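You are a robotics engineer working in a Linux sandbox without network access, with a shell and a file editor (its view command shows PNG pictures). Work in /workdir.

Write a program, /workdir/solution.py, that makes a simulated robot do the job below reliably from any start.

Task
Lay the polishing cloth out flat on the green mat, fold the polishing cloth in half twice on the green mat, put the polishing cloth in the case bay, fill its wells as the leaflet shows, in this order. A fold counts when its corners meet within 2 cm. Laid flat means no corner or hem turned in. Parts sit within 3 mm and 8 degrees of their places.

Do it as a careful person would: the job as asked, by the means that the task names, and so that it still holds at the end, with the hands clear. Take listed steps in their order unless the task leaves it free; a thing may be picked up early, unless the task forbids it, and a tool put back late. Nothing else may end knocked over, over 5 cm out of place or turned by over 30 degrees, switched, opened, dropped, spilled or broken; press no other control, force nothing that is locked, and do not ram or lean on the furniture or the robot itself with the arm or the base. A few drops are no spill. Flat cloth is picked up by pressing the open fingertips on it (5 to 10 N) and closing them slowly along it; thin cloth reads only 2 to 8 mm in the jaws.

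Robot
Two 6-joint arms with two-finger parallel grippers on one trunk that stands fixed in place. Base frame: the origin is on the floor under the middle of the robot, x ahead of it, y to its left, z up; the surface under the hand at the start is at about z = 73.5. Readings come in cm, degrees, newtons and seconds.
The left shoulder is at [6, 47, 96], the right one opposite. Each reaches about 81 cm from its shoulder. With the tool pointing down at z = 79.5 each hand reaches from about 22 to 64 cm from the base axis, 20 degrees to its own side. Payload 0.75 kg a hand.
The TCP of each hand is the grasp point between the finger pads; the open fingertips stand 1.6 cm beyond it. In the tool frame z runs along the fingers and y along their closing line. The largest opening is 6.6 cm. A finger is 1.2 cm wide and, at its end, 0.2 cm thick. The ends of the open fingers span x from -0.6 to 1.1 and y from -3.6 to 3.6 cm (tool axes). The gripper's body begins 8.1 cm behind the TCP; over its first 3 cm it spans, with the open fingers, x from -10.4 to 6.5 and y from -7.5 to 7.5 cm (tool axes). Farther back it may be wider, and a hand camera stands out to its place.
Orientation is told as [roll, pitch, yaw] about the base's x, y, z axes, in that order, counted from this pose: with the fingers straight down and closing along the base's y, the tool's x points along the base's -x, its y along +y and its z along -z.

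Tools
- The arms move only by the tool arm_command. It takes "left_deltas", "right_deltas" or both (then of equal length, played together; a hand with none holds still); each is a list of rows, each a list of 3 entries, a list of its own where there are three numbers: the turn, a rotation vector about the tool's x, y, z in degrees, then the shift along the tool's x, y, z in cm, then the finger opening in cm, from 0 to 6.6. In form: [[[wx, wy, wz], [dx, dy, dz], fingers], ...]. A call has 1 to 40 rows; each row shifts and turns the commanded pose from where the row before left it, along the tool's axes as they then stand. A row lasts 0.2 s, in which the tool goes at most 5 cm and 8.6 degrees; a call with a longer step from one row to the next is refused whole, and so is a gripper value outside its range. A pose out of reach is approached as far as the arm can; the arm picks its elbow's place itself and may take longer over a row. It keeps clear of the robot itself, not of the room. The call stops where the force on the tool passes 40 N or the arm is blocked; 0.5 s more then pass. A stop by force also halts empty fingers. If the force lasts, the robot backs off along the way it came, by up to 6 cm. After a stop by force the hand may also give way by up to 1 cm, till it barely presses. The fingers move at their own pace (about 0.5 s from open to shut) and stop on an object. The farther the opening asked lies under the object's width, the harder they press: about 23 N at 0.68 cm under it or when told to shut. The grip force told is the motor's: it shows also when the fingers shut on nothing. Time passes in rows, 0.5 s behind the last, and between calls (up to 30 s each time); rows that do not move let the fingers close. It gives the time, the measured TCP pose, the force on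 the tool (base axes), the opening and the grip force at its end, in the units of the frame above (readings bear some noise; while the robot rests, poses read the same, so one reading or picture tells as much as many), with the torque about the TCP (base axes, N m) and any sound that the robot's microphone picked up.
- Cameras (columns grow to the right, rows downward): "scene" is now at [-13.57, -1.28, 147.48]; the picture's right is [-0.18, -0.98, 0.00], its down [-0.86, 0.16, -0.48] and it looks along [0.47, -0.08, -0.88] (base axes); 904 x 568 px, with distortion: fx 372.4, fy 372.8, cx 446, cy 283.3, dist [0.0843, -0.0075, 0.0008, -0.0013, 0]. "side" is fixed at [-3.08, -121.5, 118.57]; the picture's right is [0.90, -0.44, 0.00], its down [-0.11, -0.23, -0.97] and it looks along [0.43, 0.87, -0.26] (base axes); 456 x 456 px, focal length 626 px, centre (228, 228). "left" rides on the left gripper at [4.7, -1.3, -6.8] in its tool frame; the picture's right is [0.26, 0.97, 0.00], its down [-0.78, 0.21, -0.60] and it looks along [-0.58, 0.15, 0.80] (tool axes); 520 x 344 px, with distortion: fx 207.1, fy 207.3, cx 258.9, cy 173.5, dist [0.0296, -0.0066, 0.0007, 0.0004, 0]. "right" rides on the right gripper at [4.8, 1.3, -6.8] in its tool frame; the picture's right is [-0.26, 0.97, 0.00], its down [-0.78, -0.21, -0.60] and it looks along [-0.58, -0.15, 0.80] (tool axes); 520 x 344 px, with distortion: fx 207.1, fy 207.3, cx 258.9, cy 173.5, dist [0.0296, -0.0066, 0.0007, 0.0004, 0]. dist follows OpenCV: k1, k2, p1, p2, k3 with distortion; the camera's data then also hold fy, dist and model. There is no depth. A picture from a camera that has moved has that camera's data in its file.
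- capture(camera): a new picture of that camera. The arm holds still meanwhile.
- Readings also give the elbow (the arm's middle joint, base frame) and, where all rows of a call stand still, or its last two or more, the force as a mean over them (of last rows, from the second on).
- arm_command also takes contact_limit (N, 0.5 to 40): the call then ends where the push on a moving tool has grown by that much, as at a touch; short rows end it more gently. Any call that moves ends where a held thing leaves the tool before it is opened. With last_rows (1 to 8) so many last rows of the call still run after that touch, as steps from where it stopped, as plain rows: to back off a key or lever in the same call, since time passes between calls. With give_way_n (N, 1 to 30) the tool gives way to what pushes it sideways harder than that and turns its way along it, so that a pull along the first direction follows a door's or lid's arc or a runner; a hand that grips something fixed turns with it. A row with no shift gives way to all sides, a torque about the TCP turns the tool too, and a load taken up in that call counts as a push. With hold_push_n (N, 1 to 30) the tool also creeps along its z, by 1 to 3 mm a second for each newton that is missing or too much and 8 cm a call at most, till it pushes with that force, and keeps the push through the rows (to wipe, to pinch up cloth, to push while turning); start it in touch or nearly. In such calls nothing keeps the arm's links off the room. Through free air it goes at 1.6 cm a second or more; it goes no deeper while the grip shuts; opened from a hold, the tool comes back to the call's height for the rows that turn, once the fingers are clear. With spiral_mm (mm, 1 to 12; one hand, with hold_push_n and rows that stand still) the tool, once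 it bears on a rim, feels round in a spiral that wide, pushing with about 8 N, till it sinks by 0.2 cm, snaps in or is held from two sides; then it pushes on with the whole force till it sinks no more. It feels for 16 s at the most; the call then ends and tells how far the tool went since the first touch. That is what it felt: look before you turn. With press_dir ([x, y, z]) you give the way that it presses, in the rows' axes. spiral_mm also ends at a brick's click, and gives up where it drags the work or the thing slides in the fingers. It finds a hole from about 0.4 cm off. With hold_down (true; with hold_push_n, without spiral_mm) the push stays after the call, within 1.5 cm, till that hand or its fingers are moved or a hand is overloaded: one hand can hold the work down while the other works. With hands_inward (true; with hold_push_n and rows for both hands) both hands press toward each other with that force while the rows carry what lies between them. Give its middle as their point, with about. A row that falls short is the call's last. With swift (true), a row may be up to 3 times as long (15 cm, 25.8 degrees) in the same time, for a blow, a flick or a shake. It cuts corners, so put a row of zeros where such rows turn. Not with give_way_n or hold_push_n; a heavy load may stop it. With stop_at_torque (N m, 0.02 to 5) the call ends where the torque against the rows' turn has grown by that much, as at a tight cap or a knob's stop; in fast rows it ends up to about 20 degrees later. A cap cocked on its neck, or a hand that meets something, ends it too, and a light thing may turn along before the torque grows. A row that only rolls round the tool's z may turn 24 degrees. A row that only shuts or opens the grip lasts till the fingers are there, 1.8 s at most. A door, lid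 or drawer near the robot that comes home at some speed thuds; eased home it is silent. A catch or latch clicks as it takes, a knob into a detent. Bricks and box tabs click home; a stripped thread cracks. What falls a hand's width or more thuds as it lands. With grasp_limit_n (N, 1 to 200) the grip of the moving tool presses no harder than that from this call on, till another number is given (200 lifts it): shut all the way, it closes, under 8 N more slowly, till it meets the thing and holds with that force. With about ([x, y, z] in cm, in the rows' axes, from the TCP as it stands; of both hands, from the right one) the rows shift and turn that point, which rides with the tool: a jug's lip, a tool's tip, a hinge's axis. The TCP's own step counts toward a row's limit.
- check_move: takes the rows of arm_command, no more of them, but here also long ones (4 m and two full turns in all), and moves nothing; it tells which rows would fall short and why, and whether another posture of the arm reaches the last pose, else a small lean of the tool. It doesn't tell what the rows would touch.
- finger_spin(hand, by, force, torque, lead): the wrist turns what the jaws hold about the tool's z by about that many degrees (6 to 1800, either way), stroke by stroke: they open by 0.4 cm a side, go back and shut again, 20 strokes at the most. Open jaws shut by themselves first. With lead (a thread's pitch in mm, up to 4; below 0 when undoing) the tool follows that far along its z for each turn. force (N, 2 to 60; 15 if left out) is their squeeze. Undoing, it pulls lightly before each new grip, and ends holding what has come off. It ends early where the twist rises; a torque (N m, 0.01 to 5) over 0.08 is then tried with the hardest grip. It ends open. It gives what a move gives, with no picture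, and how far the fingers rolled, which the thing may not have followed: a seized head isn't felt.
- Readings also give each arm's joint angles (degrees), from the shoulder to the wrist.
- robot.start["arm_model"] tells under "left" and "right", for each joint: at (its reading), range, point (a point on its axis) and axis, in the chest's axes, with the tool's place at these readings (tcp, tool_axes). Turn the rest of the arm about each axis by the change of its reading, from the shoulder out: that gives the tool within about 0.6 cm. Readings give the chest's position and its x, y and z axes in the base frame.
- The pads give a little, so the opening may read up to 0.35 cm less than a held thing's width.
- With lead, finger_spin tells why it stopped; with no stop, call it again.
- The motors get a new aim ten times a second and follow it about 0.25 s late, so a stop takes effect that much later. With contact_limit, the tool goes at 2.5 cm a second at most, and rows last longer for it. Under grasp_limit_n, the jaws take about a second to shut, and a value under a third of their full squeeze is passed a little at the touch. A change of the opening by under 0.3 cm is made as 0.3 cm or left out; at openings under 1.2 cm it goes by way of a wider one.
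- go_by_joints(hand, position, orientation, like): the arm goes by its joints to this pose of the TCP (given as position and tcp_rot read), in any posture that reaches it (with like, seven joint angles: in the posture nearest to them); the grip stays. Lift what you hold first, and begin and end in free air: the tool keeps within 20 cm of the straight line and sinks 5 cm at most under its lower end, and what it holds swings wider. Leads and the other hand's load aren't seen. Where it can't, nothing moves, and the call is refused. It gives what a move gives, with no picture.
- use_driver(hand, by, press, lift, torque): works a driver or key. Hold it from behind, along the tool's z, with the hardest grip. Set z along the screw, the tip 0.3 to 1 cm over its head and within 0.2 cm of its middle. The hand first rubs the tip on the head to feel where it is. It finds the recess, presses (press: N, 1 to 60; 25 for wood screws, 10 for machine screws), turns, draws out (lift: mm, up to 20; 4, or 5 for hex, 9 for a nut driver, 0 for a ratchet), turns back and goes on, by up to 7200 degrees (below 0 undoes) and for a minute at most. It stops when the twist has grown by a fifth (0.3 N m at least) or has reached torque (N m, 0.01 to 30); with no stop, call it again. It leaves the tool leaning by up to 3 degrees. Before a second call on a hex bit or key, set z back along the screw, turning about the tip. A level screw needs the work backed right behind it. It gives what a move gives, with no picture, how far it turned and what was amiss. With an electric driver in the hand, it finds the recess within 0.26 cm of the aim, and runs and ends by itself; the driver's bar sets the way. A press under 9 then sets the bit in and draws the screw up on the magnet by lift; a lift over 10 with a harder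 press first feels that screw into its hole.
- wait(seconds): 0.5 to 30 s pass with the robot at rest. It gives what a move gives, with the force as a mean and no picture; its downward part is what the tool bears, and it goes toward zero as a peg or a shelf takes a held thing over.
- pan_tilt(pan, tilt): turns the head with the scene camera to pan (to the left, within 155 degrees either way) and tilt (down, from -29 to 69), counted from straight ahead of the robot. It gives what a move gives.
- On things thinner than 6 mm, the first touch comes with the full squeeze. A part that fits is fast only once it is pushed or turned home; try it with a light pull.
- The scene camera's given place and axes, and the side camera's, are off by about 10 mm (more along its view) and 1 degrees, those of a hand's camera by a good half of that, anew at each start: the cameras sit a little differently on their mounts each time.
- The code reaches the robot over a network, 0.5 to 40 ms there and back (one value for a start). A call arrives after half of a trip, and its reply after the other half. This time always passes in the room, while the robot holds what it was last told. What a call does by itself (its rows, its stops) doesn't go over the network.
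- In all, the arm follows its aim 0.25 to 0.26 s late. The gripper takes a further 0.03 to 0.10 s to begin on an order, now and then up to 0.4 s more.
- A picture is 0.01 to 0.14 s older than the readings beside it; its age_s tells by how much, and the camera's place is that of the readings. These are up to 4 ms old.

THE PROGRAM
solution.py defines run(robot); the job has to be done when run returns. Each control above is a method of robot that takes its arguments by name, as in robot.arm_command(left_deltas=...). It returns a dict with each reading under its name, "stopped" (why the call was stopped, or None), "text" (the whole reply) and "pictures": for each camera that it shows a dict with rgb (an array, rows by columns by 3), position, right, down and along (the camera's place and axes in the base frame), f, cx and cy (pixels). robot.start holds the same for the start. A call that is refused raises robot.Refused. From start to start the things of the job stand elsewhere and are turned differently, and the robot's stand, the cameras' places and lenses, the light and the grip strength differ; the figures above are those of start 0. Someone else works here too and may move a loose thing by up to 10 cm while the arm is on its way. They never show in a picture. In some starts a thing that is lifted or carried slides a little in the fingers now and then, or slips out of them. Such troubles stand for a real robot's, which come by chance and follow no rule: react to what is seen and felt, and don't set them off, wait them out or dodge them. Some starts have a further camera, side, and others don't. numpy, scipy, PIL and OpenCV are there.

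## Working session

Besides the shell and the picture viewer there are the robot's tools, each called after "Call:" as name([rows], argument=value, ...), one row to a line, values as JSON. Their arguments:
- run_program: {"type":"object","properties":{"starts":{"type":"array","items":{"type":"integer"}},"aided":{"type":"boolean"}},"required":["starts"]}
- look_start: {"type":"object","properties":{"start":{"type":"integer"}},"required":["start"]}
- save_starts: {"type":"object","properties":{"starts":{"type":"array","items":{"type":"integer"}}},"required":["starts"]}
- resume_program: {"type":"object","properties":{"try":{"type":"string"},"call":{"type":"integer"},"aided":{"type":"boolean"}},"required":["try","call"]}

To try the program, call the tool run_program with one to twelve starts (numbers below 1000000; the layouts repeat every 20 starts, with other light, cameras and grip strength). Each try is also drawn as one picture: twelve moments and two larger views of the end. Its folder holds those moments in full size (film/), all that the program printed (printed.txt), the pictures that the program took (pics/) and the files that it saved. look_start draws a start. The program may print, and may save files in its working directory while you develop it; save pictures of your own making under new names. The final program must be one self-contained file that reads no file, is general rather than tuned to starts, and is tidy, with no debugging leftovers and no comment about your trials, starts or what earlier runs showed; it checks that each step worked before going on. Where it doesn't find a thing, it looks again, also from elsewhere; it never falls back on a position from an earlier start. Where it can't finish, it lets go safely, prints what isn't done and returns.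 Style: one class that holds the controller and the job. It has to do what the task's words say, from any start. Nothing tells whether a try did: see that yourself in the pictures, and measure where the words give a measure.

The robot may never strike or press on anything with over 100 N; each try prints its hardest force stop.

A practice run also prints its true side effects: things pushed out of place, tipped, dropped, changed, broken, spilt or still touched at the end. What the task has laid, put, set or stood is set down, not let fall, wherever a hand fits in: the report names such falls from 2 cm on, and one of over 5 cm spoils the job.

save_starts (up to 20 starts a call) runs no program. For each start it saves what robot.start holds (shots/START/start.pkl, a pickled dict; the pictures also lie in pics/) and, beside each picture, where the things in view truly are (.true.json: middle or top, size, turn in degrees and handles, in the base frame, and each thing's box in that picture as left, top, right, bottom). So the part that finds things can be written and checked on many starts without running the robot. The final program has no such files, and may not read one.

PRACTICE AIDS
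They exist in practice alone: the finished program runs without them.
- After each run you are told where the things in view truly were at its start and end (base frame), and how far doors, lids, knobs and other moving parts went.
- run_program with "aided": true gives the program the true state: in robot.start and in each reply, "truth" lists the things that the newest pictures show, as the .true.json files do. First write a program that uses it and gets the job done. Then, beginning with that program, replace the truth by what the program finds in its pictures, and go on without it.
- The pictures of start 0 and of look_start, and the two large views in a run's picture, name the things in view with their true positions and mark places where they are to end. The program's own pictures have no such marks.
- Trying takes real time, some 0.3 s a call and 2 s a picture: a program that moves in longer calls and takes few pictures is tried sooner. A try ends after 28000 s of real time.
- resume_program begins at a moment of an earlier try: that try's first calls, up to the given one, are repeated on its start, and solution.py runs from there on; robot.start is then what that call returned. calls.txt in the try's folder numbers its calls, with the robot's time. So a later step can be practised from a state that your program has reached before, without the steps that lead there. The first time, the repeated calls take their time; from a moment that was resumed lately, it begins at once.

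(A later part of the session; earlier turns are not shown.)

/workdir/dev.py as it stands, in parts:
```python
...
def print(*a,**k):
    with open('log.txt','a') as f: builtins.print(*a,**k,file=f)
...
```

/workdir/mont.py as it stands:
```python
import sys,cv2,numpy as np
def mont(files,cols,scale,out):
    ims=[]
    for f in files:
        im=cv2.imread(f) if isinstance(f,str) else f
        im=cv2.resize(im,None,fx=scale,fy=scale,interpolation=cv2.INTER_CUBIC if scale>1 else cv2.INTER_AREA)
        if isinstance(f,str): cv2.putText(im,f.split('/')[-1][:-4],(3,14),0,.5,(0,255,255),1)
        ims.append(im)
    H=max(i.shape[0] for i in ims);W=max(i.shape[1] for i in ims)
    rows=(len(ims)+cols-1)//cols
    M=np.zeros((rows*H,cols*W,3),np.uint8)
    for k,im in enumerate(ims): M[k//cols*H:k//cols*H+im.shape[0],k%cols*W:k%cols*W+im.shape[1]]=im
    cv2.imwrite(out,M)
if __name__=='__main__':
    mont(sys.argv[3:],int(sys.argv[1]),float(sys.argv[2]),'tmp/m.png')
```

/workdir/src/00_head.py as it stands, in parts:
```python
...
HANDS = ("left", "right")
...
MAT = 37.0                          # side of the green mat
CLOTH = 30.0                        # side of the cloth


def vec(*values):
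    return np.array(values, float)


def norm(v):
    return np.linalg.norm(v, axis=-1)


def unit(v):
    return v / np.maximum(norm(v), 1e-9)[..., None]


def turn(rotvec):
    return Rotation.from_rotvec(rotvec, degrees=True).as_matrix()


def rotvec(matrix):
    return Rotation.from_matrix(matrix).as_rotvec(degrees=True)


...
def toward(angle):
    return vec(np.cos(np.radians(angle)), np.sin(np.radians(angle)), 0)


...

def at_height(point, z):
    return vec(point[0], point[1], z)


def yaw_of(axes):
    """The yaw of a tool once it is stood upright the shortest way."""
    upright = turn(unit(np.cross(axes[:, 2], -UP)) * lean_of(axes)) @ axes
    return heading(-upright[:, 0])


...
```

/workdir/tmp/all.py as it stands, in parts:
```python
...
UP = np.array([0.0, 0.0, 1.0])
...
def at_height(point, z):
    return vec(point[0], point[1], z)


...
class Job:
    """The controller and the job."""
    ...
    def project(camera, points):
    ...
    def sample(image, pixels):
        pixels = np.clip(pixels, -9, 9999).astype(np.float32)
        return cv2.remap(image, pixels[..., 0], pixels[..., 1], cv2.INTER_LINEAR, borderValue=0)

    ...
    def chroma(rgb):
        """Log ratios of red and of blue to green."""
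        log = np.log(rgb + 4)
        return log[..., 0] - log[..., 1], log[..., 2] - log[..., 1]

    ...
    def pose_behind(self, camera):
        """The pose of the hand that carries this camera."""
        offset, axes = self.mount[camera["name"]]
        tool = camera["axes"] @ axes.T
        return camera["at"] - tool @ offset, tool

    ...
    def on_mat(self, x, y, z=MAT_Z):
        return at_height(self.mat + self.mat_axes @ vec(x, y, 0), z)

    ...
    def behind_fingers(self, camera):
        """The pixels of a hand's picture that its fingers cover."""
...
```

Call:
run_program(starts=[23,24,25,30,32,35,37], aided=true)

```text
start 23: the program ran to its end; ended at 51 s after 32 calls; force stops 0; side effects: none; picture: runs/069_start23/film.png
truly, at the start (base frame, cm): polishing cloth middle [47.6, 26.3, 75.3], its own corners [[50.8, 33.7, 75.0], [44.9, 27.6, 73.6], [42.4, 13.7, 74.6], [55.5, 28.4, 73.6]], 23% lying open; green mat top [46.0, 6.0, 73.7], turned -90.0 degrees; case bay top [51.5, -25.0, 73.9], turned -90.0 degrees; lens spray middle [34.1, -27.6, 77.9], turned -39.0 degrees; dust blower middle [36.2, -18.2, 77.9], turned -57.0 degrees; swab tube middle [36.8, -34.3, 77.3], turned -85.0 degrees; dusting brush middle [32.0, -42.7, 77.1], turned -41.0 degrees; grease pot middle [41.4, -48.8, 75.3], turned -94.0 degrees; colour filter middle [26.9, -31.6, 75.1], turned -22.0 degrees; colour filter middle [27.8, -20.5, 75.1], turned -107.0 degrees; optics care case middle [51.5, -30.0, 74.7], turned -90.0 degrees; narrow copper plate middle [32.0, -49.5, 74.9], turned -90.0 degrees; wide copper plate middle [32.0, -54.5, 74.9], turned -90.0 degrees
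truly, at the end (base frame, cm): polishing cloth middle [47.6, 26.3, 75.3], its own corners [[50.8, 33.7, 75.0], [44.9, 27.6, 73.6], [42.4, 13.7, 74.6], [55.5, 28.4, 73.6]], 23% lying open; green mat top [46.0, 6.0, 73.7], turned -90.0 degrees; case bay top [51.5, -25.0, 73.9], turned -90.0 degrees; lens spray middle [34.1, -27.6, 77.9], turned -39.0 degrees; dust blower middle [36.2, -18.2, 77.9], turned -57.0 degrees; swab tube middle [36.8, -34.3, 77.3], turned -85.0 degrees; dusting brush middle [32.0, -42.7, 77.1], turned -41.0 degrees; grease pot middle [41.4, -48.8, 75.3], turned -94.0 degrees; colour filter middle [26.9, -31.6, 75.1], turned -22.0 degrees; colour filter middle [27.8, -20.5, 75.1], turned -107.0 degrees; narrow copper plate middle [32.0, -49.5, 74.9], turned -90.0 degrees; wide copper plate middle [32.0, -54.5, 74.9], turned -90.0 degrees; plate rest middle [32.0, -58.5, 74.1], turned 0.0 degrees; wide copper plate middle [32.0, -61.3, 74.9], turned -90.0 degrees; narrow copper plate middle [32.0, -66.7, 74.9], turned -90.0 degrees; lower cell frame middle [42.0, -60.0, 74.1], turned -90.0 degrees

start 24: the program ran to its end; ended at 51 s after 32 calls; force stops 0; side effects: none; picture: runs/069_start24/film.png
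truly, at the start (base frame, cm): polishing cloth middle [50.1, 27.2, 75.3], its own corners [[50.8, 34.2, 73.6], [46.3, 26.8, 73.6], [49.2, 13.9, 73.8], [59.5, 32.4, 73.6]], 26% lying open; green mat top [51.0, 1.0, 73.7], turned -90.0 degrees; case bay top [56.5, -30.0, 73.9], turned -90.0 degrees; lens spray middle [31.9, -44.8, 77.9], turned -91.0 degrees; dust blower middle [39.4, -31.6, 77.9], turned 161.0 degrees; swab tube middle [41.1, -40.1, 77.3], turned 78.0 degrees; dusting brush middle [38.8, -25.9, 77.1], turned -176.0 degrees; grease pot middle [33.8, -20.1, 75.3], turned -129.0 degrees; colour filter middle [33.2, -39.1, 75.1], turned -27.0 degrees; colour filter middle [32.5, -31.4, 75.1], turned -113.0 degrees; optics care case middle [56.5, -35.0, 74.7], turned -90.0 degrees; narrow copper plate middle [37.0, -54.5, 74.9], turned -90.0 degrees; leaflet middle [79.9, -35.2, 86.8], turned -96.0 degrees; wide copper plate middle [37.0, -59.5, 74.9], turned -90.0 degrees; lower cell frame middle [47.0, -65.0, 74.1], turned -90.0 degrees; plate rest middle [37.0, -63.5, 74.1], turned 0.0 degrees
truly, at the end (base frame, cm): polishing cloth middle [50.1, 27.2, 75.3], its own corners [[50.8, 34.2, 73.6], [46.3, 26.8, 73.6], [49.2, 13.9, 73.8], [59.5, 32.4, 73.6]], 26% lying open; green mat top [51.0, 1.0, 73.7], turned -90.0 degrees; case bay top [56.5, -30.0, 73.9], turned -90.0 degrees; lens spray middle [31.9, -44.8, 77.9], turned -91.0 degrees; dust blower middle [39.4, -31.6, 77.9], turned 161.0 degrees; swab tube middle [41.1, -40.1, 77.3], turned 78.0 degrees; dusting brush middle [38.8, -25.9, 77.1], turned -176.0 degrees; grease pot middle [33.8, -20.1, 75.3], turned -129.0 degrees; colour filter middle [33.2, -39.1, 75.1], turned -27.0 degrees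; colour filter middle [32.5, -31.4, 75.1], turned -113.0 degrees; narrow copper plate middle [37.0, -54.5, 74.9], turned -90.0 degrees; wide copper plate middle [37.0, -59.5, 74.9], turned -90.0 degrees; plate rest middle [37.0, -63.5, 74.1], turned 0.0 degrees; wide copper plate middle [37.0, -66.3, 74.9], turned -90.0 degrees; narrow copper plate middle [37.0, -71.7, 74.9], turned -90.0 degrees; lower cell frame middle [47.0, -65.0, 74.1], turned -90.0 degrees

start 25: the program ran to its end; ended at 56 s after 34 calls; force stops 0; side effects: none; picture: runs/069_start25/film.png
truly, at the start (base frame, cm): polishing cloth middle [56.5, 47.8, 74.9], its own corners [[56.3, 56.7, 71.7], [51.7, 49.4, 73.6], [50.8, 36.8, 73.6], [62.8, 47.9, 73.6]], 28% lying open; green mat top [56.0, 16.0, 73.7], turned -90.0 degrees; case bay top [61.5, -15.0, 73.9], turned -90.0 degrees; lens spray middle [44.5, -11.1, 77.9], turned 142.0 degrees; dust blower middle [38.8, -13.1, 77.9], turned -10.0 degrees; swab tube middle [43.3, -22.1, 77.3], turned 38.0 degrees; dusting brush middle [48.4, -39.2, 77.1], turned 141.0 degrees; grease pot middle [37.8, -19.6, 75.3], turned -93.0 degrees; colour filter middle [46.4, -27.6, 75.1], turned 33.0 degrees; colour filter middle [37.2, -29.1, 75.1], turned -14.0 degrees; narrow copper plate middle [42.0, -39.5, 74.9], turned -90.0 degrees
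truly, at the end (base frame, cm): polishing cloth middle [56.5, 47.8, 74.9], its own corners [[56.3, 56.7, 71.7], [51.7, 49.4, 73.6], [50.8, 36.8, 73.6], [62.8, 47.9, 73.6]], 28% lying open; green mat top [56.0, 16.0, 73.7], turned -90.0 degrees; case bay top [61.5, -15.0, 73.9], turned -90.0 degrees; lens spray middle [44.5, -11.1, 77.9], turned 142.0 degrees; dust blower middle [38.8, -13.1, 77.9], turned -10.0 degrees; swab tube middle [43.3, -22.1, 77.3], turned 38.0 degrees; dusting brush middle [48.4, -39.2, 77.1], turned 141.0 degrees; grease pot middle [37.8, -19.6, 75.3], turned -93.0 degrees; colour filter middle [46.4, -27.6, 75.1], turned 33.0 degrees; colour filter middle [37.2, -29.1, 75.1], turned -14.0 degrees; wide copper plate middle [42.0, -44.5, 74.9], turned -90.0 degrees; wide copper plate middle [42.0, -51.3, 74.9], turned -90.0 degrees; narrow copper plate middle [42.0, -39.5, 74.9], turned -90.0 degrees; plate rest middle [42.0, -48.5, 74.1], turned 0.0 degrees; narrow copper plate middle [42.0, -56.7, 74.9], turned -90.0 degrees; lower cell frame middle [52.0, -50.0, 74.1], turned -90.0 degrees

start 30: the program ran to its end; ended at 55 s after 34 calls; force stops 0; side effects: none; picture: runs/069_start30/film.png
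truly, at the start (base frame, cm): polishing cloth middle [52.9, 33.4, 75.2], its own corners [[55.8, 40.5, 74.0], [49.8, 33.8, 73.6], [48.8, 22.7, 73.8], [61.7, 35.8, 73.6]], 23% lying open; green mat top [46.0, 11.0, 73.7], turned -90.0 degrees; case bay top [51.5, -20.0, 73.9], turned -90.0 degrees; lens spray middle [38.0, -10.2, 77.9], turned 1.0 degrees; dust blower middle [35.4, -16.2, 77.9], turned -95.0 degrees; swab tube middle [35.5, -36.8, 77.3], turned -8.0 degrees; dusting brush middle [28.3, -29.5, 77.1], turned -26.0 degrees; grease pot middle [29.6, -22.3, 75.3], turned -70.0 degrees; colour filter middle [34.3, -31.9, 75.1], turned 98.0 degrees; colour filter middle [28.8, -14.8, 75.1], turned 86.0 degrees; optics care case middle [51.5, -25.0, 74.7], turned -90.0 degrees
truly, at the end (base frame, cm): polishing cloth middle [52.9, 33.4, 75.2], its own corners [[55.8, 40.5, 74.0], [49.8, 33.8, 73.6], [48.8, 22.7, 73.8], [61.7, 35.8, 73.6]], 23% lying open; green mat top [46.0, 11.0, 73.7], turned -90.0 degrees; case bay top [51.5, -20.0, 73.9], turned -90.0 degrees; lens spray middle [38.0, -10.2, 77.9], turned 1.0 degrees; dust blower middle [35.4, -16.2, 77.9], turned -95.0 degrees; swab tube middle [35.5, -36.8, 77.3], turned -8.0 degrees; dusting brush middle [28.3, -29.5, 77.1], turned -26.0 degrees; grease pot middle [29.6, -22.3, 75.3], turned -70.0 degrees; colour filter middle [34.3, -31.9, 75.1], turned 98.0 degrees; colour filter middle [28.8, -14.8, 75.1], turned 86.0 degrees; narrow copper plate middle [32.0, -44.5, 74.9], turned -90.0 degrees; wide copper plate middle [32.0, -49.5, 74.9], turned -90.0 degrees; plate rest middle [32.0, -53.5, 74.1], turned 0.0 degrees; wide copper plate middle [32.0, -56.3, 74.9], turned -90.0 degrees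; narrow copper plate middle [32.0, -61.7, 74.9], turned -90.0 degrees; lower cell frame middle [42.0, -55.0, 74.1], turned -90.0 degrees

start 32: the program ran to its end; ended at 54 s after 32 calls; force stops 0; side effects: none; picture: runs/069_start32/film.png
truly, at the start (base frame, cm): polishing cloth middle [50.8, 38.4, 75.1], its own corners [[52.9, 45.4, 74.0], [47.3, 39.9, 73.6], [49.0, 25.7, 73.8], [61.3, 42.4, 73.6]], 27% lying open; green mat top [51.0, 11.0, 73.7], turned -90.0 degrees; case bay top [56.5, -20.0, 73.9], turned -90.0 degrees; lens spray middle [41.3, -34.6, 77.9], turned -125.0 degrees; dust blower middle [42.2, -20.0, 77.9], turned -95.0 degrees; swab tube middle [50.9, -44.0, 77.3], turned -162.0 degrees; dusting brush middle [41.7, -12.5, 77.1], turned -78.0 degrees; grease pot middle [33.4, -24.7, 75.3], turned 11.0 degrees; colour filter middle [34.7, -33.0, 75.1], turned -140.0 degrees; colour filter middle [34.5, -16.0, 75.1], turned 169.0 degrees; optics care case middle [56.5, -25.0, 74.7], turned -90.0 degrees; narrow copper plate middle [37.0, -44.5, 74.9], turned -90.0 degrees
truly, at the end (base frame, cm): polishing cloth middle [50.8, 38.4, 75.1], its own corners [[52.9, 45.4, 74.0], [47.3, 39.9, 73.6], [49.0, 25.7, 73.8], [61.3, 42.4, 73.6]], 27% lying open; green mat top [51.0, 11.0, 73.7], turned -90.0 degrees; case bay top [56.5, -20.0, 73.9], turned -90.0 degrees; lens spray middle [41.3, -34.6, 77.9], turned -125.0 degrees; dust blower middle [42.2, -20.0, 77.9], turned -95.0 degrees; swab tube middle [50.9, -44.0, 77.3], turned -162.0 degrees; dusting brush middle [41.7, -12.5, 77.1], turned -78.0 degrees; grease pot middle [33.4, -24.7, 75.3], turned 11.0 degrees; colour filter middle [34.7, -33.0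, 75.1], turned -140.0 degrees; colour filter middle [34.5, -16.0, 75.1], turned 169.0 degrees; narrow copper plate middle [37.0, -44.5, 74.9], turned -90.0 degrees; wide copper plate middle [37.0, -49.5, 74.9], turned -90.0 degrees; wide copper plate middle [37.0, -56.3, 74.9], turned -90.0 degrees; plate rest middle [37.0, -53.5, 74.1], turned 0.0 degrees; narrow copper plate middle [37.0, -61.7, 74.9], turned -90.0 degrees; lower cell frame middle [47.0, -55.0, 74.1], turned -90.0 degrees

start 35: the program ran to its end; ended at 59 s after 34 calls; force stops 0; side effects: none; picture: runs/069_start35/film.png
truly, at the start (base frame, cm): polishing cloth middle [54.4, 39.2, 75.1], its own corners [[57.9, 45.9, 74.3], [50.6, 40.5, 73.6], [47.6, 28.7, 73.8], [65.3, 40.9, 73.6]], 27% lying open; green mat top [51.0, 11.0, 73.7], turned -90.0 degrees; case bay top [56.5, -20.0, 73.9], turned -90.0 degrees; lens spray middle [41.5, -31.5, 77.9], turned 147.0 degrees; dust blower middle [34.7, -10.4, 77.9], turned 165.0 degrees; swab tube middle [37.0, -36.6, 77.3], turned 117.0 degrees; dusting brush middle [35.9, -29.3, 77.1], turned -44.0 degrees; grease pot middle [40.2, -17.7, 75.3], turned 22.0 degrees; colour filter middle [45.0, -45.2, 75.1], turned 88.0 degrees; colour filter middle [31.7, -20.9, 75.1], turned -53.0 degrees; optics care case middle [56.5, -25.0, 74.7], turned -90.0 degrees; narrow copper plate middle [37.0, -44.5, 74.9], turned -90.0 degrees; wide copper plate middle [37.0, -49.5, 74.9], turned -90.0 degrees; plate rest middle [37.0, -53.5, 74.1], turned 0.0 degrees; lower cell frame middle [47.0, -55.0, 74.1], turned -90.0 degrees; wide copper plate middle [37.0, -56.3, 74.9], turned -90.0 degrees
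truly, at the end (base frame, cm): polishing cloth middle [54.4, 39.2, 75.1], its own corners [[57.9, 45.9, 74.3], [50.6, 40.5, 73.6], [47.6, 28.7, 73.8], [65.3, 40.9, 73.6]], 27% lying open; green mat top [51.0, 11.0, 73.7], turned -90.0 degrees; case bay top [56.5, -20.0, 73.9], turned -90.0 degrees; lens spray middle [41.5, -31.5, 77.9], turned 147.0 degrees; dust blower middle [34.7, -10.4, 77.9], turned 165.0 degrees; swab tube middle [37.0, -36.6, 77.3], turned 117.0 degrees; dusting brush middle [35.9, -29.3, 77.1], turned -44.0 degrees; grease pot middle [40.2, -17.7, 75.3], turned 22.0 degrees; colour filter middle [45.0, -45.2, 75.1], turned 88.0 degrees; colour filter middle [31.7, -20.9, 75.1], turned -53.0 degrees; wide copper plate middle [37.0, -49.5, 74.9], turned -90.0 degrees; narrow copper plate middle [37.0, -44.5, 74.9], turned -90.0 degrees; wide copper plate middle [37.0, -56.3, 74.9], turned -90.0 degrees; plate rest middle [37.0, -53.5, 74.1], turned 0.0 degrees; narrow copper plate middle [37.0, -61.7, 74.9], turned -90.0 degrees; lower cell frame middle [47.0, -55.0, 74.1], turned -90.0 degrees

start 37: the program ran to its end; ended at 51 s after 32 calls; force stops 0; side effects: none; picture: runs/069_start37/film.png
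truly, at the start (base frame, cm): polishing cloth middle [44.2, 39.7, 74.5], its own corners [[40.0, 45.7, 63.8], [41.1, 39.7, 73.6], [39.2, 27.4, 73.6], [52.0, 40.5, 73.6]], 22% lying open; green mat top [46.0, 6.0, 73.7], turned -90.0 degrees; case bay top [51.5, -25.0, 73.9], turned -90.0 degrees; lens spray middle [26.7, -16.2, 77.9], turned -145.0 degrees; dust blower middle [31.6, -36.1, 77.9], turned 172.0 degrees; swab tube middle [31.1, -28.8, 77.3], turned 33.0 degrees; dusting brush middle [38.8, -39.2, 77.1], turned -89.0 degrees; grease pot middle [33.9, -17.9, 75.3], turned -84.0 degrees; colour filter middle [27.8, -42.2, 75.1], turned -81.0 degrees; colour filter middle [36.7, -24.0, 75.1], turned -114.0 degrees; optics care case middle [51.5, -30.0, 74.7], turned -90.0 degrees; narrow copper plate middle [32.0, -49.5, 74.9], turned -90.0 degrees; leaflet middle [76.1, -25.0, 86.8], turned -89.0 degrees; wide copper plate middle [32.0, -54.5, 74.9], turned -90.0 degrees
truly, at the end (base frame, cm): polishing cloth middle [44.2, 39.7, 74.5], its own corners [[40.0, 45.7, 63.8], [41.1, 39.7, 73.6], [39.2, 27.4, 73.6], [52.0, 40.5, 73.6]], 22% lying open; green mat top [46.0, 6.0, 73.7], turned -90.0 degrees; case bay top [51.5, -25.0, 73.9], turned -90.0 degrees; lens spray middle [26.7, -16.2, 77.9], turned -145.0 degrees; dust blower middle [31.6, -36.1, 77.9], turned 172.0 degrees; swab tube middle [31.1, -28.8, 77.3], turned 33.0 degrees; dusting brush middle [38.8, -39.2, 77.1], turned -89.0 degrees; grease pot middle [33.9, -17.9, 75.3], turned -84.0 degrees; colour filter middle [27.8, -42.2, 75.1], turned -81.0 degrees; colour filter middle [36.7, -24.0, 75.1], turned -114.0 degrees; narrow copper plate middle [32.0, -49.5, 74.9], turned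 -90.0 degrees; wide copper plate middle [32.0, -54.5, 74.9], turned -90.0 degrees; plate rest middle [32.0, -58.5, 74.1], turned 0.0 degrees; wide copper plate middle [32.0, -61.3, 74.9], turned -90.0 degrees; narrow copper plate middle [32.0, -66.7, 74.9], turned -90.0 degrees; lower cell frame middle [42.0, -60.0, 74.1], turned -90.0 degrees
```

```bash
cd /workdir; cat > pdata.py <<'E'
import pickle,glob,numpy as np,cv2
from dev import *
from builtins import print
from mont import mont
NAMES={'lens spray':'spray','dust blower':'blower','swab tube':'swab','dusting brush':'brush','grease pot':'pot'}
def load(run):
    mat,ma,off,mount,d=pickle.load(open(f'runs/{run}/data.pkl','rb'))
    s=Job.__new__(Job); s.mat,s.mat_axes,s.mount=mat,ma,mount; s.reading={'right_opening':6.59}; s.obstacles={}
    pics=[(t,dict(c,rgb=c['rgb'].astype(np.float32))) for t,c,tr,o in d]
    T={}
    for t in d[0][2]:
        if t['name'] in NAMES or t['name']=='colour filter':
            f=at_height(np.array(t['centre'])+off,73.5); n=NAMES.get(t['name'])
            if n is None:
                c=pics[0][1]; px=Job.sample(c['rgb'],Job.project(c,(f+UP*1.5)[None,None]))[0,0]; n='red' if px[0]>px[1] else 'green'
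            T[n]=f
    return s,pics,T
RUNS=[r[5:] for r in sorted(glob.glob('runs/069_*'))]
E
rm -f tmp/m.png; python3 - <<'E'
from pdata import *
rows=[]
for r in RUNS:
    s,pics,T=load(r); c=pics[0][1]
    p=Job.project(c,s.on_mat(-5,-38)); im=cv2.getRectSubPix(c['rgb'],(200,140),tuple(p)); im=cv2.resize(im,(400,280),interpolation=cv2.INTER_CUBIC)
    im=np.clip(im,0,255).astype(np.uint8)[...,::-1].copy()
    for n,f in T.items(): cv2.circle(im,tuple(((Job.project(c,f)-p)*2+(200,140)).astype(int).tolist()),1,(255,0,255),-1)
    rows.append(im)
    if r[-2:] in ('23','25','30','35'): pass
s,pics,T=load(RUNS[2]); rows+= [cv2.resize(c['rgb'][::-1,::-1,::-1].astype(np.uint8),(400,280)) for t,c in pics[1:6]]
mont(rows,4,1.0,'tmp/m.png')
E
```

```text
(no output)
```

View /workdir/tmp/m.png

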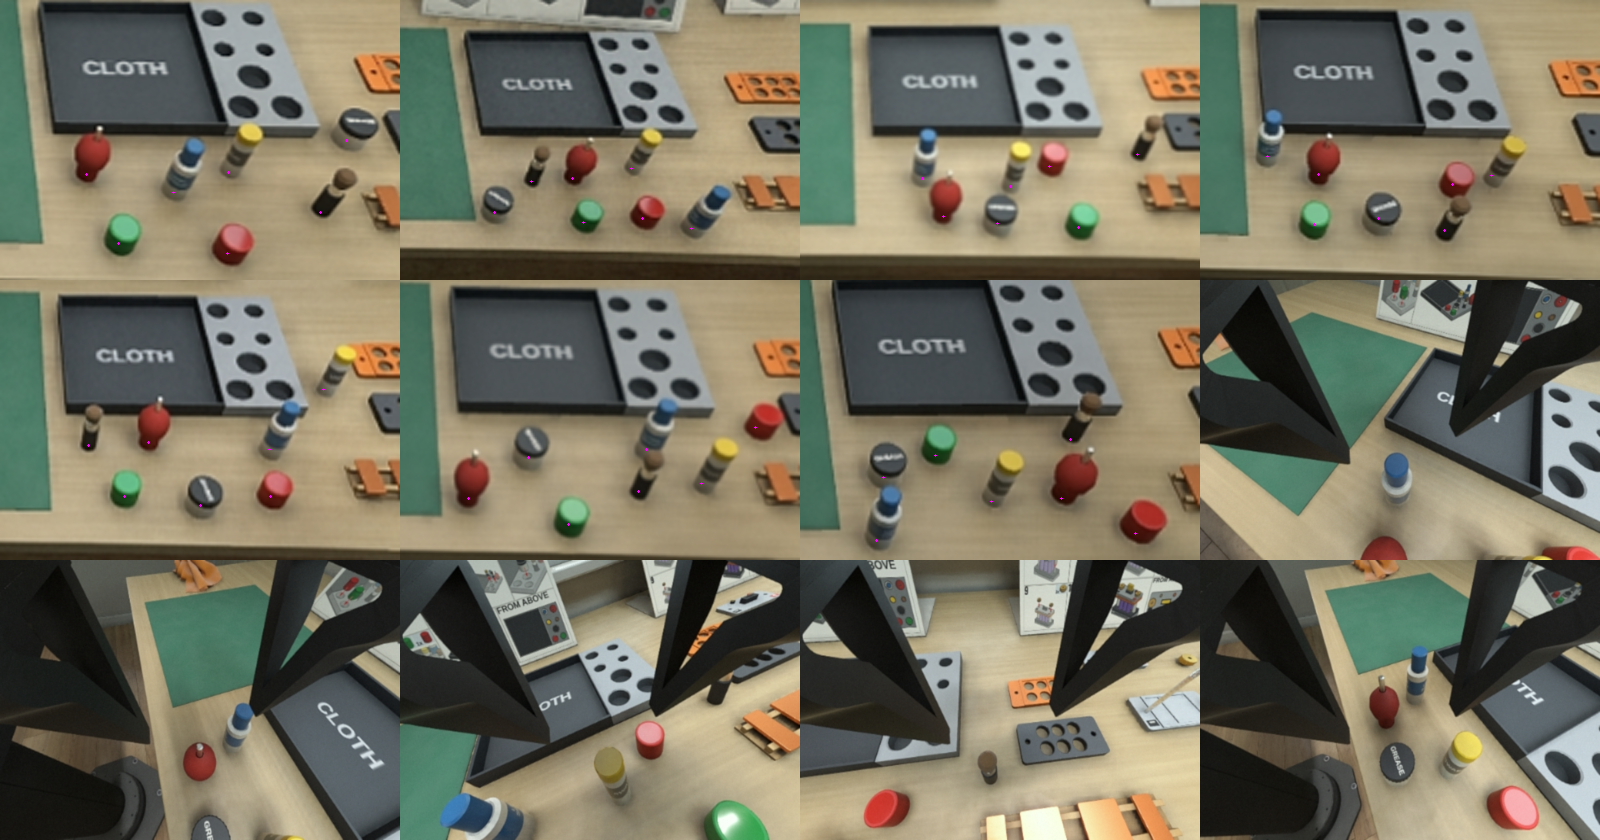

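```bash
cd /workdir; python3 - <<'E'
import re
p='src/00_head.py'; t=open(p).read()
t=t.replace('''CLOTH = 30.0                        # side of the cloth
''','''CLOTH = 30.0                        # side of the cloth
CASE_Z = 75.9                       # top of the case
WELL_DEPTH = 2.0
BAY = np.array([0.0, 5.0, 0.0])     # the bay's middle, in the case's axes

# The parts in the leaflet's order. well: x, y and radius in the case's axes; grip: the fingertips' height
# over the foot; bands: (bottom, top, radius, colour) from the foot up.
PARTS = {
    "dust blower": {"well": (7.2, -12.1, 1.27), "grip": 3.5, "bands": (
        (0, 2.4, 1.2, "red"), (2.4, 3.6, 1.6, "red"), (3.6, 5.6, 1.85, "red"), (5.6, 6.8, 1.2, "red"),
        (6.8, 8.8, 0.3, "pale"))},
    "lens spray": {"well": (7.2, -7.1, 1.47), "grip": 3.6, "bands": (
        (0, 2.8, 1.4, "pale"), (2.8, 5.3, 1.4, "blue"), (5.3, 6.4, 1.4, "pale"), (6.4, 8.8, 0.9, "blue"))},
    "dusting brush": {"well": (1.82, -12.1, 1.02), "grip": 2.8, "bands": (
        (0, 4.0, 0.95, "dark"), (4.0, 5.3, 0.8, None), (5.3, 7.2, 0.95, "brown"))},
    "swab tube": {"well": (1.82, -7.1, 1.17), "grip": 4.2, "bands": (
        (0, 2.2, 1.1, "pale"), (2.2, 4.9, 1.1, "dark"), (4.9, 6.5, 1.1, "pale"), (6.5, 7.6, 1.15, "yellow"))},
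    "grease pot": {"well": (-2.58, -9.6, 1.88), "grip": 2.1, "bands": (
        (0, 2.6, 1.78, "pale"), (2.6, 3.6, 1.85, "dark"))},
    "green filter": {"well": (-7.2, -12.1, 1.69), "grip": 1.9, "bands": ((0, 3.2, 1.6, "green"),)},
    "red filter": {"well": (-7.2, -7.1, 1.69), "grip": 1.9, "bands": ((0, 3.2, 1.6, "red"),)}}
''')
open(p,'w').write(t)
E
python3 - <<'E'
from pdata import *
# colour statistics on the bands
S={}
for r in RUNS:
    s,pics,T=load(r)
    for tag,c in pics:
        g=np.array([[s.on_mat(x,y,73.5) for x in range(-21,0,1)] for y in range(-50,-20)])
        w=Job.sample(c['rgb'],Job.project(c,g)).reshape(-1,3); R,B=Job.chroma(w); ok=(abs(R-0.1)<.1)&(B<-.15)&(B>-.45)&(w[:,1]>50)
        if ok.sum()<20: continue
        wood=np.median(w[ok],0); k='S' if tag=='scene' else 'H'
        S.setdefault(('wood','',k),[]).append([*Job.chroma(wood),np.log(wood[1])])
        for n,f in T.items():
            if k=='H' and NAMES.get(tag,tag)!=n and not (tag=='colour filter' and n in('red','green') and norm((s.pose_behind(c)[0]-f)[:2])<2): continue
            P=[v for kk,v in PARTS.items() if n in kk][0]; u=unit(at_height(c['at']-f,0))
            for i,(a,b,rad,col) in enumerate(P['bands']):
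                for what,p in (('side',f+UP*(a+b)/2+u*rad),)+((('top',f+UP*b+u*rad*.3),) if i==len(P['bands'])-1 else ()):
                    x=Job.sample(c['rgb'],Job.project(c,p[None,None]))[0,0]; S.setdefault((n,f'{i}{what} {col}',k),[]).append([*Job.chroma(x),np.log((x[1]+4)/wood[1])])
for k in sorted(S):
    if k[2]=='S' or k[0]=='wood' or 'top' in k[1]:
        a=np.array(S[k]); print(k,*['%5.2f %5.2f %5.2f |'%tuple(np.percentile(a[:,i],(0,50,100))) for i in range(3)])
E
```

```text
('blower', '0side red', 'S')  0.93  1.03  1.13 | -0.77 -0.44 -0.32 | -2.08 -2.00 -1.75 |
('blower', '1side red', 'S')  1.03  1.06  1.11 | -0.54 -0.41 -0.33 | -2.00 -1.91 -1.68 |
('blower', '2side red', 'S')  1.01  1.05  1.15 | -0.49 -0.23 -0.17 | -1.79 -1.56 -1.36 |
('blower', '3side red', 'S')  0.96  0.98  1.02 | -0.19 -0.15 -0.13 | -1.12 -0.98 -0.90 |
('blower', '4side pale', 'S')  0.22  0.33  0.43 | -0.36 -0.24 -0.18 | -0.60 -0.50 -0.20 |
('blower', '4top pale', 'H')  0.02  0.46  1.00 | -0.21 -0.10 -0.04 | -1.24 -0.59  0.04 |
('blower', '4top pale', 'S') -0.01  0.04  0.14 | -0.25 -0.12  0.00 | -0.36  0.33  0.41 |
('brush', '0side dark', 'S')  0.02  0.08  0.10 | -0.28 -0.25 -0.19 | -1.70 -1.66 -1.52 |
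('brush', '1side None', 'S')  0.10  0.10  0.17 | -0.40 -0.25 -0.21 | -0.92 -0.31 -0.14 |
('brush', '2side brown', 'S')  0.21  0.24  0.27 | -0.49 -0.43 -0.32 | -1.36 -1.13 -0.73 |
('brush', '2top brown', 'H')  0.05  0.17  0.21 | -0.33 -0.29 -0.19 | -0.80 -0.46 -0.02 |
('brush', '2top brown', 'S')  0.18  0.21  0.25 | -0.36 -0.29 -0.26 | -0.59 -0.37 -0.30 |
('green', '0side green', 'S') -0.84 -0.78 -0.71 | -0.93 -0.84 -0.81 | -1.01 -0.94 -0.83 |
('green', '0top green', 'H') -1.42 -1.33 -0.91 | -0.79 -0.77 -0.58 | -0.15 -0.14 -0.07 |
('green', '0top green', 'S') -0.61 -0.49 -0.34 | -0.31 -0.25 -0.24 |  0.21  0.25  0.31 |
('pot', '0side pale', 'S')  0.05  0.07  0.09 | -0.23 -0.20 -0.17 | -0.66 -0.54 -0.45 |
('pot', '1side dark', 'S') -0.04 -0.00  0.10 | -0.33 -0.11 -0.00 | -1.67 -1.37 -0.63 |
('pot', '1top dark', 'H') -0.07 -0.04 -0.01 | -0.04  0.01  0.03 | -0.88 -0.56  0.25 |
('pot', '1top dark', 'S') -0.09 -0.04 -0.02 | -0.02  0.00  0.02 | -0.65 -0.24  0.18 |
('red', '0side red', 'S')  1.03  1.13  1.17 | -0.54 -0.37 -0.33 | -1.95 -1.75 -1.58 |
('red', '0top red', 'H')  0.85  1.12  1.27 | -0.20 -0.09 -0.00 | -1.30 -1.11 -0.84 |
('red', '0top red', 'S')  0.40  0.54  1.31 | -0.16  0.01  0.04 | -1.04 -0.22 -0.07 |
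('spray', '0side pale', 'S') -0.02  0.07  0.10 | -0.21 -0.18 -0.13 | -0.73 -0.48 -0.40 |
('spray', '1side blue', 'S') -0.22 -0.15 -0.14 |  0.00  0.06  0.15 | -1.12 -0.79 -0.71 |
('spray', '2side pale', 'S') -0.03  0.01  0.04 | -0.13 -0.07 -0.03 | -0.63  0.05  0.34 |
('spray', '3side blue', 'S') -0.51 -0.37 -0.33 |  0.20  0.22  0.29 | -1.14 -1.04 -0.93 |
('spray', '3top blue', 'H') -0.48 -0.44  0.07 | -0.14  0.34  0.36 | -0.76 -0.41  0.15 |
('spray', '3top blue', 'S') -0.49 -0.43 -0.40 |  0.26  0.28  0.30 | -0.15 -0.08 -0.05 |
('swab', '0side pale', 'S')  0.06  0.09  0.12 | -0.25 -0.19 -0.16 | -0.62 -0.57 -0.47 |
('swab', '1side dark', 'S')  0.02  0.06  0.13 | -0.26 -0.18 -0.10 | -1.09 -0.94 -0.64 |
('swab', '2side pale', 'S')  0.04  0.05  0.15 | -0.39 -0.19 -0.14 | -0.76 -0.36 -0.15 |
('swab', '3side yellow', 'S')  0.10  0.18  0.20 | -1.60 -1.40 -0.46 | -0.58 -0.41  0.00 |
('swab', '3top yellow', 'H')  0.07  0.11  0.17 | -1.06 -0.50 -0.19 | -0.33 -0.13  0.14 |
('swab', '3top yellow', 'S')  0.05  0.11  0.13 | -0.98 -0.86 -0.74 |  0.24  0.34  0.39 |
('wood', '', 'H')  0.06  0.08  0.10 | -0.25 -0.22 -0.18 |  4.74  4.94  5.17 |
('wood', '', 'S')  0.07  0.09  0.10 | -0.24 -0.23 -0.20 |  4.89  4.99  5.16 |
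```

```bash
cd /workdir; python3 - <<'E'
p='src/00_head.py'; t=open(p).read()
t=t.replace('(6.8, 8.8, 0.3, "pale")','(6.8, 8.8, 0.3, None)').replace('(0, 2.8, 1.4, "pale"), (2.8, 5.3, 1.4, "blue"), (5.3, 6.4, 1.4, "pale")','(0, 2.8, 1.4, None), (2.8, 6.4, 1.4, "cool")')
t=t.replace('(0, 2.2, 1.1, "pale"), (2.2, 4.9, 1.1, "dark"), (4.9, 6.5, 1.1, "pale")','(0, 2.2, 1.1, None), (2.2, 4.9, 1.1, "dark"), (4.9, 6.5, 1.1, None)')
t=t.replace('(0, 2.6, 1.78, "pale"), (2.6, 3.6, 1.85, "dark")','(0, 2.6, 1.78, None), (2.6, 3.6, 1.85, "slate")')
t=t.replace('''def at_height(point, z):''','''def above(value, limit, width):
    """A soft test: 0 well under the limit, 1 well over it."""
    return np.clip((value - limit) / width + 0.5, 0, 1)


def at_height(point, z):''')
open(p,'w').write(t)
E
cat > src/60_parts_sight.py <<'E'

    # ------------------------------------------ seeing the case and the parts

    def colour_maps(self, camera):
        """For each colour of the parts and the case, how much each pixel has it; judged against the table's wood."""
        rgb = cv2.GaussianBlur(camera["rgb"], (0, 0), 0.6)
        red, blue = self.chroma(rgb)
        light = np.log(rgb[..., 1] + 4)
        wood = (abs(red - 0.08) < 0.08) & (abs(blue + 0.23) < 0.09) & (light > 4.4)
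        for values, usual in ((red, 0.08), (blue, -0.23), (light, 5.0)):
            values -= np.median(values[wood]) if wood.sum() > 500 else usual
        lit, neutral = above(light, -2.2, 0.4), above(0.27, abs(red), 0.1)
        maps = {"red": above(red + blue, 0.4, 0.3) * above(red, 0.2, 0.15),
                "green": above(-red - blue, 0.35, 0.3) * above(0.15, blue, 0.1) * above(-red, 0.2, 0.15),
                "blue": above(blue - red, 0.6, 0.3) * above(blue, 0.2, 0.1),
                "yellow": above(-blue, 0.3, 0.3) * above(0.25, abs(red), 0.1) * above(light, -0.9, 0.3),
                "brown": above(red - blue, 0.09, 0.1) * above(-light, 0.2, 0.25) * above(0.3, abs(red), 0.1),
                "cool": above(blue - red, 0.15, 0.15) * above(blue, 0.08, 0.08) * lit,
                "dark": above(-light, 0.7, 0.5) * neutral * above(blue, -0.2, 0.1)}
        maps["slate"] = np.maximum(maps["cool"] * neutral, maps["dark"])
        maps["light"] = light
        maps["plain"] = np.ones_like(light)
        if camera["name"] in HANDS:
            maps["plain"] -= self.behind_fingers(camera)
        return {colour: (values * maps["plain"]).astype(np.float32) for colour, values in maps.items()}

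    def likeness(self, camera, maps, name, feet, axes):
        """How well a part with these feet and axes fits the picture: about 1 where it is, 0 elsewhere."""
        bands = PARTS[name]["bands"]
        view = unit(camera["at"] - feet - axes * bands[-1][1] / 2)
        end_on = (view * axes).sum(-1)
        near = unit(view - axes * end_on[:, None] + 1e-6)
        frame = np.stack([near, np.cross(axes, near), axes * np.ones_like(near)], 1)
        side_on = np.sqrt(1 - end_on ** 2)
        total, weights = 0, 0

        def seen(colour, points):
            pixels = self.project(camera, feet[:, None] + np.array(points, float) @ frame)
            return self.sample(maps[colour], pixels).mean(1), self.sample(maps["plain"], pixels).mean(1)

        def ring(radius, z, angles):
            return [toward(angle) * radius + UP * z for angle in angles]

        for low, high, radius, colour in bands:
            if colour is None:
                continue
            heights = low + (high - low) * vec(0.2, 0.5, 0.8)
            patches = [([p for z in heights for p in ring(radius, z, (-55, -15, 15, 55))],
                        [p for z in heights for p in ring(radius + 0.35, z, (-90, 90))], (high - low) * side_on)]
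            if high == bands[-1][1]:
                patches.append((ring(radius - 0.2, high, range(0, 360, 30)) + ring(radius / 2, high, range(0, 360, 90)),
                                ring(radius + 0.35, high, range(90, 271, 20)), 1.6 * radius * np.maximum(end_on, 0)))
            if low == 0:
                patches.append((ring(radius, 0.25, (-45, -15, 15, 45)), ring(radius + 0.4, -0.1, (-45, -15, 15, 45)), 0.6))
            for inside, outside, size in patches:
                (match, shown), (spill, _) = seen(colour, inside), seen(colour, outside)
                weight = size * (2 if high == bands[-1][1] else 1)
                total, weights = total + weight * (match - spill * shown), weights + weight * (0.3 + 0.7 * shown)
        return total / weights

    def search_part(self, camera, maps, name, feet, axis=UP):
        """The likeliest of these feet, refined, and its likeness."""
        for step in (0.25, 0.06, None):
            scores = self.likeness(camera, maps, name, feet, axis)
            foot = feet[scores > scores.max() - 0.01].mean(0) if step is None else feet[scores.argmax()]
            if step:
                feet = foot + grid(5 * step, 5 * step, step)
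        return foot, scores.max()
E
python3 - <<'E'
p='/workdir/src/00_head.py'; t=open(p).read()
t=t.replace('''def yaw_of(axes):''','''def grid(half_x, half_y, step):
    """Level offsets round the origin."""
    x, y = np.meshgrid(*(np.arange(-half, half + step / 2, step) for half in (half_x, half_y)))
    return np.stack([x.ravel(), y.ravel(), np.zeros(x.size)], -1)


def yaw_of(axes):''')
open(p,'w').write(t)
E
cat > tmp/t1.py <<'E'
from pdata import *
import time
for r in RUNS:
    s,pics,T=load(r); c=pics[0][1]; t0=time.time(); maps=s.colour_maps(c)
    feet=s.on_mat(-2,-36,73.5)+grid(22,30,0.5); o=[]
    for name in PARTS:
        f=[v for k,v in T.items() if k in name][0]
        sc=s.likeness(c,maps,name,feet,UP); foot,best=s.search_part(c,maps,name,feet)
        far=norm(feet-f)>3; o.append('%s %.2f/%.2f %s'%(name[:7],best,sc[far].max(),(foot-f)[:2].round(1)))
    print(r[-2:],'%.1fs'%(time.time()-t0),*o,sep='|')
    o=[]
    for tag,c in pics[1:-1]:
        maps=s.colour_maps(c); p=s.pose_behind(c)[0]; n=min(T,key=lambda k:norm((T[k]-p)[:2])); name=[k for k in PARTS if n in k][0]
        feet=T[n]+grid(6,6,0.4); sc=s.likeness(c,maps,name,feet,UP); foot,best=s.search_part(c,maps,name,feet)
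        o.append('%s %.2f/%.2f %s'%(n,best,sc[norm(feet-foot)>3].max(),(foot-T[n])[:2].round(1)))
    print('   H',*o,sep='|')
E
python3 - < tmp/t1.py | tr -s ' '
```

```text
23|0.8s|dust bl 0.85/0.76 [ 0.5 -0.2]|lens sp 0.80/0.30 [ 0.2 -0. ]|dusting 0.71/0.25 [ 0.4 -0.3]|swab tu 0.75/0.23 [ 0.1 -0.1]|grease 0.85/0.57 [0. 0.]|green f 0.92/0.42 [ 0.3 -0.2]|red fil 0.82/0.74 [ 0.3 -0.2]
 H|spray 0.83/0.18 [-0.2 -0.4]|blower 0.59/0.32 [-0.2 0. ]|swab 0.65/0.15 [-0.2 -1.1]|brush 0.66/0.18 [-0.5 -1. ]|pot 0.98/0.39 [-0.9 -1.7]|red 0.79/0.09 [ 0.2 -0.5]|green 0.97/0.14 [-0.3 0.1]
24|0.8s|dust bl 0.83/0.71 [ 0.6 -0.4]|lens sp 0.78/0.26 [-0.3 0.1]|dusting 0.60/0.21 [ 0.3 -0.2]|swab tu 0.70/0.21 [-0.1 -0.1]|grease 0.84/0.56 [-0. 0.1]|green f 0.85/0.42 [ 0.2 -0.2]|red fil 0.76/0.72 [ 0.3 -0.3]
 H|spray 0.83/0.18 [-0.6 -0.9]|blower 0.60/0.34 [-0.3 -0.3]|swab 0.85/0.15 [-0.5 -0.8]|brush 0.68/0.16 [ 0. -0.]|pot 0.97/0.32 [-0.2 0.1]|red 0.79/0.10 [ 0. -1.]|green 0.98/0.14 [-0.2 -0.2]
25|0.7s|dust bl 0.86/0.64 [ 0.5 -0.1]|lens sp 0.83/0.32 [ 0.5 -0. ]|dusting 0.56/0.24 [ 0.1 -0.1]|swab tu 0.66/0.23 [-0. 0.]|grease 0.84/0.56 [-0.1 0.1]|green f 0.85/0.41 [ 0. -0.1]|red fil 0.79/0.75 [-5.9 14.2]
 H|spray 0.80/0.18 [-0.2 0.6]|blower 0.66/0.33 [-0.1 0.9]|swab 0.47/0.05 [-0.4 0.9]|brush 0.68/0.20 [0.1 2. ]|pot 0.93/0.25 [-0.2 0.9]|red 0.74/0.10 [0.2 1.2]|green 0.92/0.15 [-0.2 1.3]
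30|0.8s|dust bl 0.84/0.67 [ 0.2 -0.1]|lens sp 0.86/0.23 [ 0.1 -0. ]|dusting 0.75/0.34 [-0.3 0.1]|swab tu 0.82/0.23 [-0.6 0.1]|grease 0.89/0.57 [-0.6 0.2]|green f 0.88/0.40 [-0.1 0.1]|red fil 0.77/0.69 [-0.3 -0.1]
 H|spray 0.94/0.14 [-0.5 -0.1]|blower 0.53/0.43 [1.1 0.4]|swab 0.89/0.17 [-1.7 -1. ]|brush 0.67/0.10 [-0.7 -0.6]|pot 0.98/0.27 [-0.7 -0.2]|red 0.83/0.12 [-1.1 -1. ]|green 0.95/0.13 [-0.5 0.2]
32|0.7s|dust bl 0.78/0.68 [ 0.5 -0.1]|lens sp 0.83/0.23 [-0.2 0. ]|dusting 0.52/0.29 [0.3 0.2]|swab tu 0.81/0.23 [-0.2 -0.2]|grease 0.89/0.59 [-0.3 0.2]|green f 0.91/0.41 [0.1 0. ]|red fil 0.81/0.60 [ 0. -0.2]
 H|spray 0.82/0.15 [-0.4 0.1]|blower 0.59/0.35 [-0.3 0.6]|swab 0.89/0.12 [-0.8 -0.2]|brush 0.67/0.20 [-0.3 0.5]|pot 0.99/0.40 [-0.3 0.5]|red 0.80/0.08 [-0.1 -0.2]|green 0.99/0.16 [-0.3 0.4]
35|0.7s|dust bl 0.86/0.69 [0.5 0. ]|lens sp 0.85/0.24 [-0.3 0. ]|dusting 0.63/0.33 [-0.1 -0. ]|swab tu 0.79/0.23 [-0.3 -0. ]|grease 0.89/0.56 [-0.2 0.1]|green f 0.82/0.42 [ 0. -0.]|red fil 0.85/0.76 [-0. -0.5]
 H|spray 0.85/0.19 [ 0.9 -0.3]|blower 0.54/0.38 [2. 1.6]|swab 0.80/0.20 [ 0.8 -0.2]|brush 0.72/0.13 [ 0.9 -0.3]|pot 0.98/0.17 [ 0.4 -0.1]|red 0.77/0.17 [ 1.1 -0.7]|green 0.97/0.15 [ 0.4 -0. ]
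37|0.7s|dust bl 0.87/0.77 [ 0.8 -0.6]|lens sp 0.90/0.28 [ 0.3 -0.2]|dusting 0.59/0.34 [ 0.6 -0.2]|swab tu 0.81/0.24 [ 0.4 -0.2]|grease 0.91/0.59 [ 0.4 -0.1]|green f 0.94/0.41 [ 0.4 -0.2]|red fil 0.84/0.74 [ 0.7 -0.5]
 H|spray 0.86/0.19 [0.2 0.1]|blower 0.54/0.44 [2.4 0.6]|swab 0.49/0.06 [0. 0.4]|brush 0.66/0.16 [0.5 0.4]|pot 0.97/0.27 [0.2 0.1]|red 0.78/0.25 [0.7 0.3]|green 0.97/0.15 [0.2 0.3]
```

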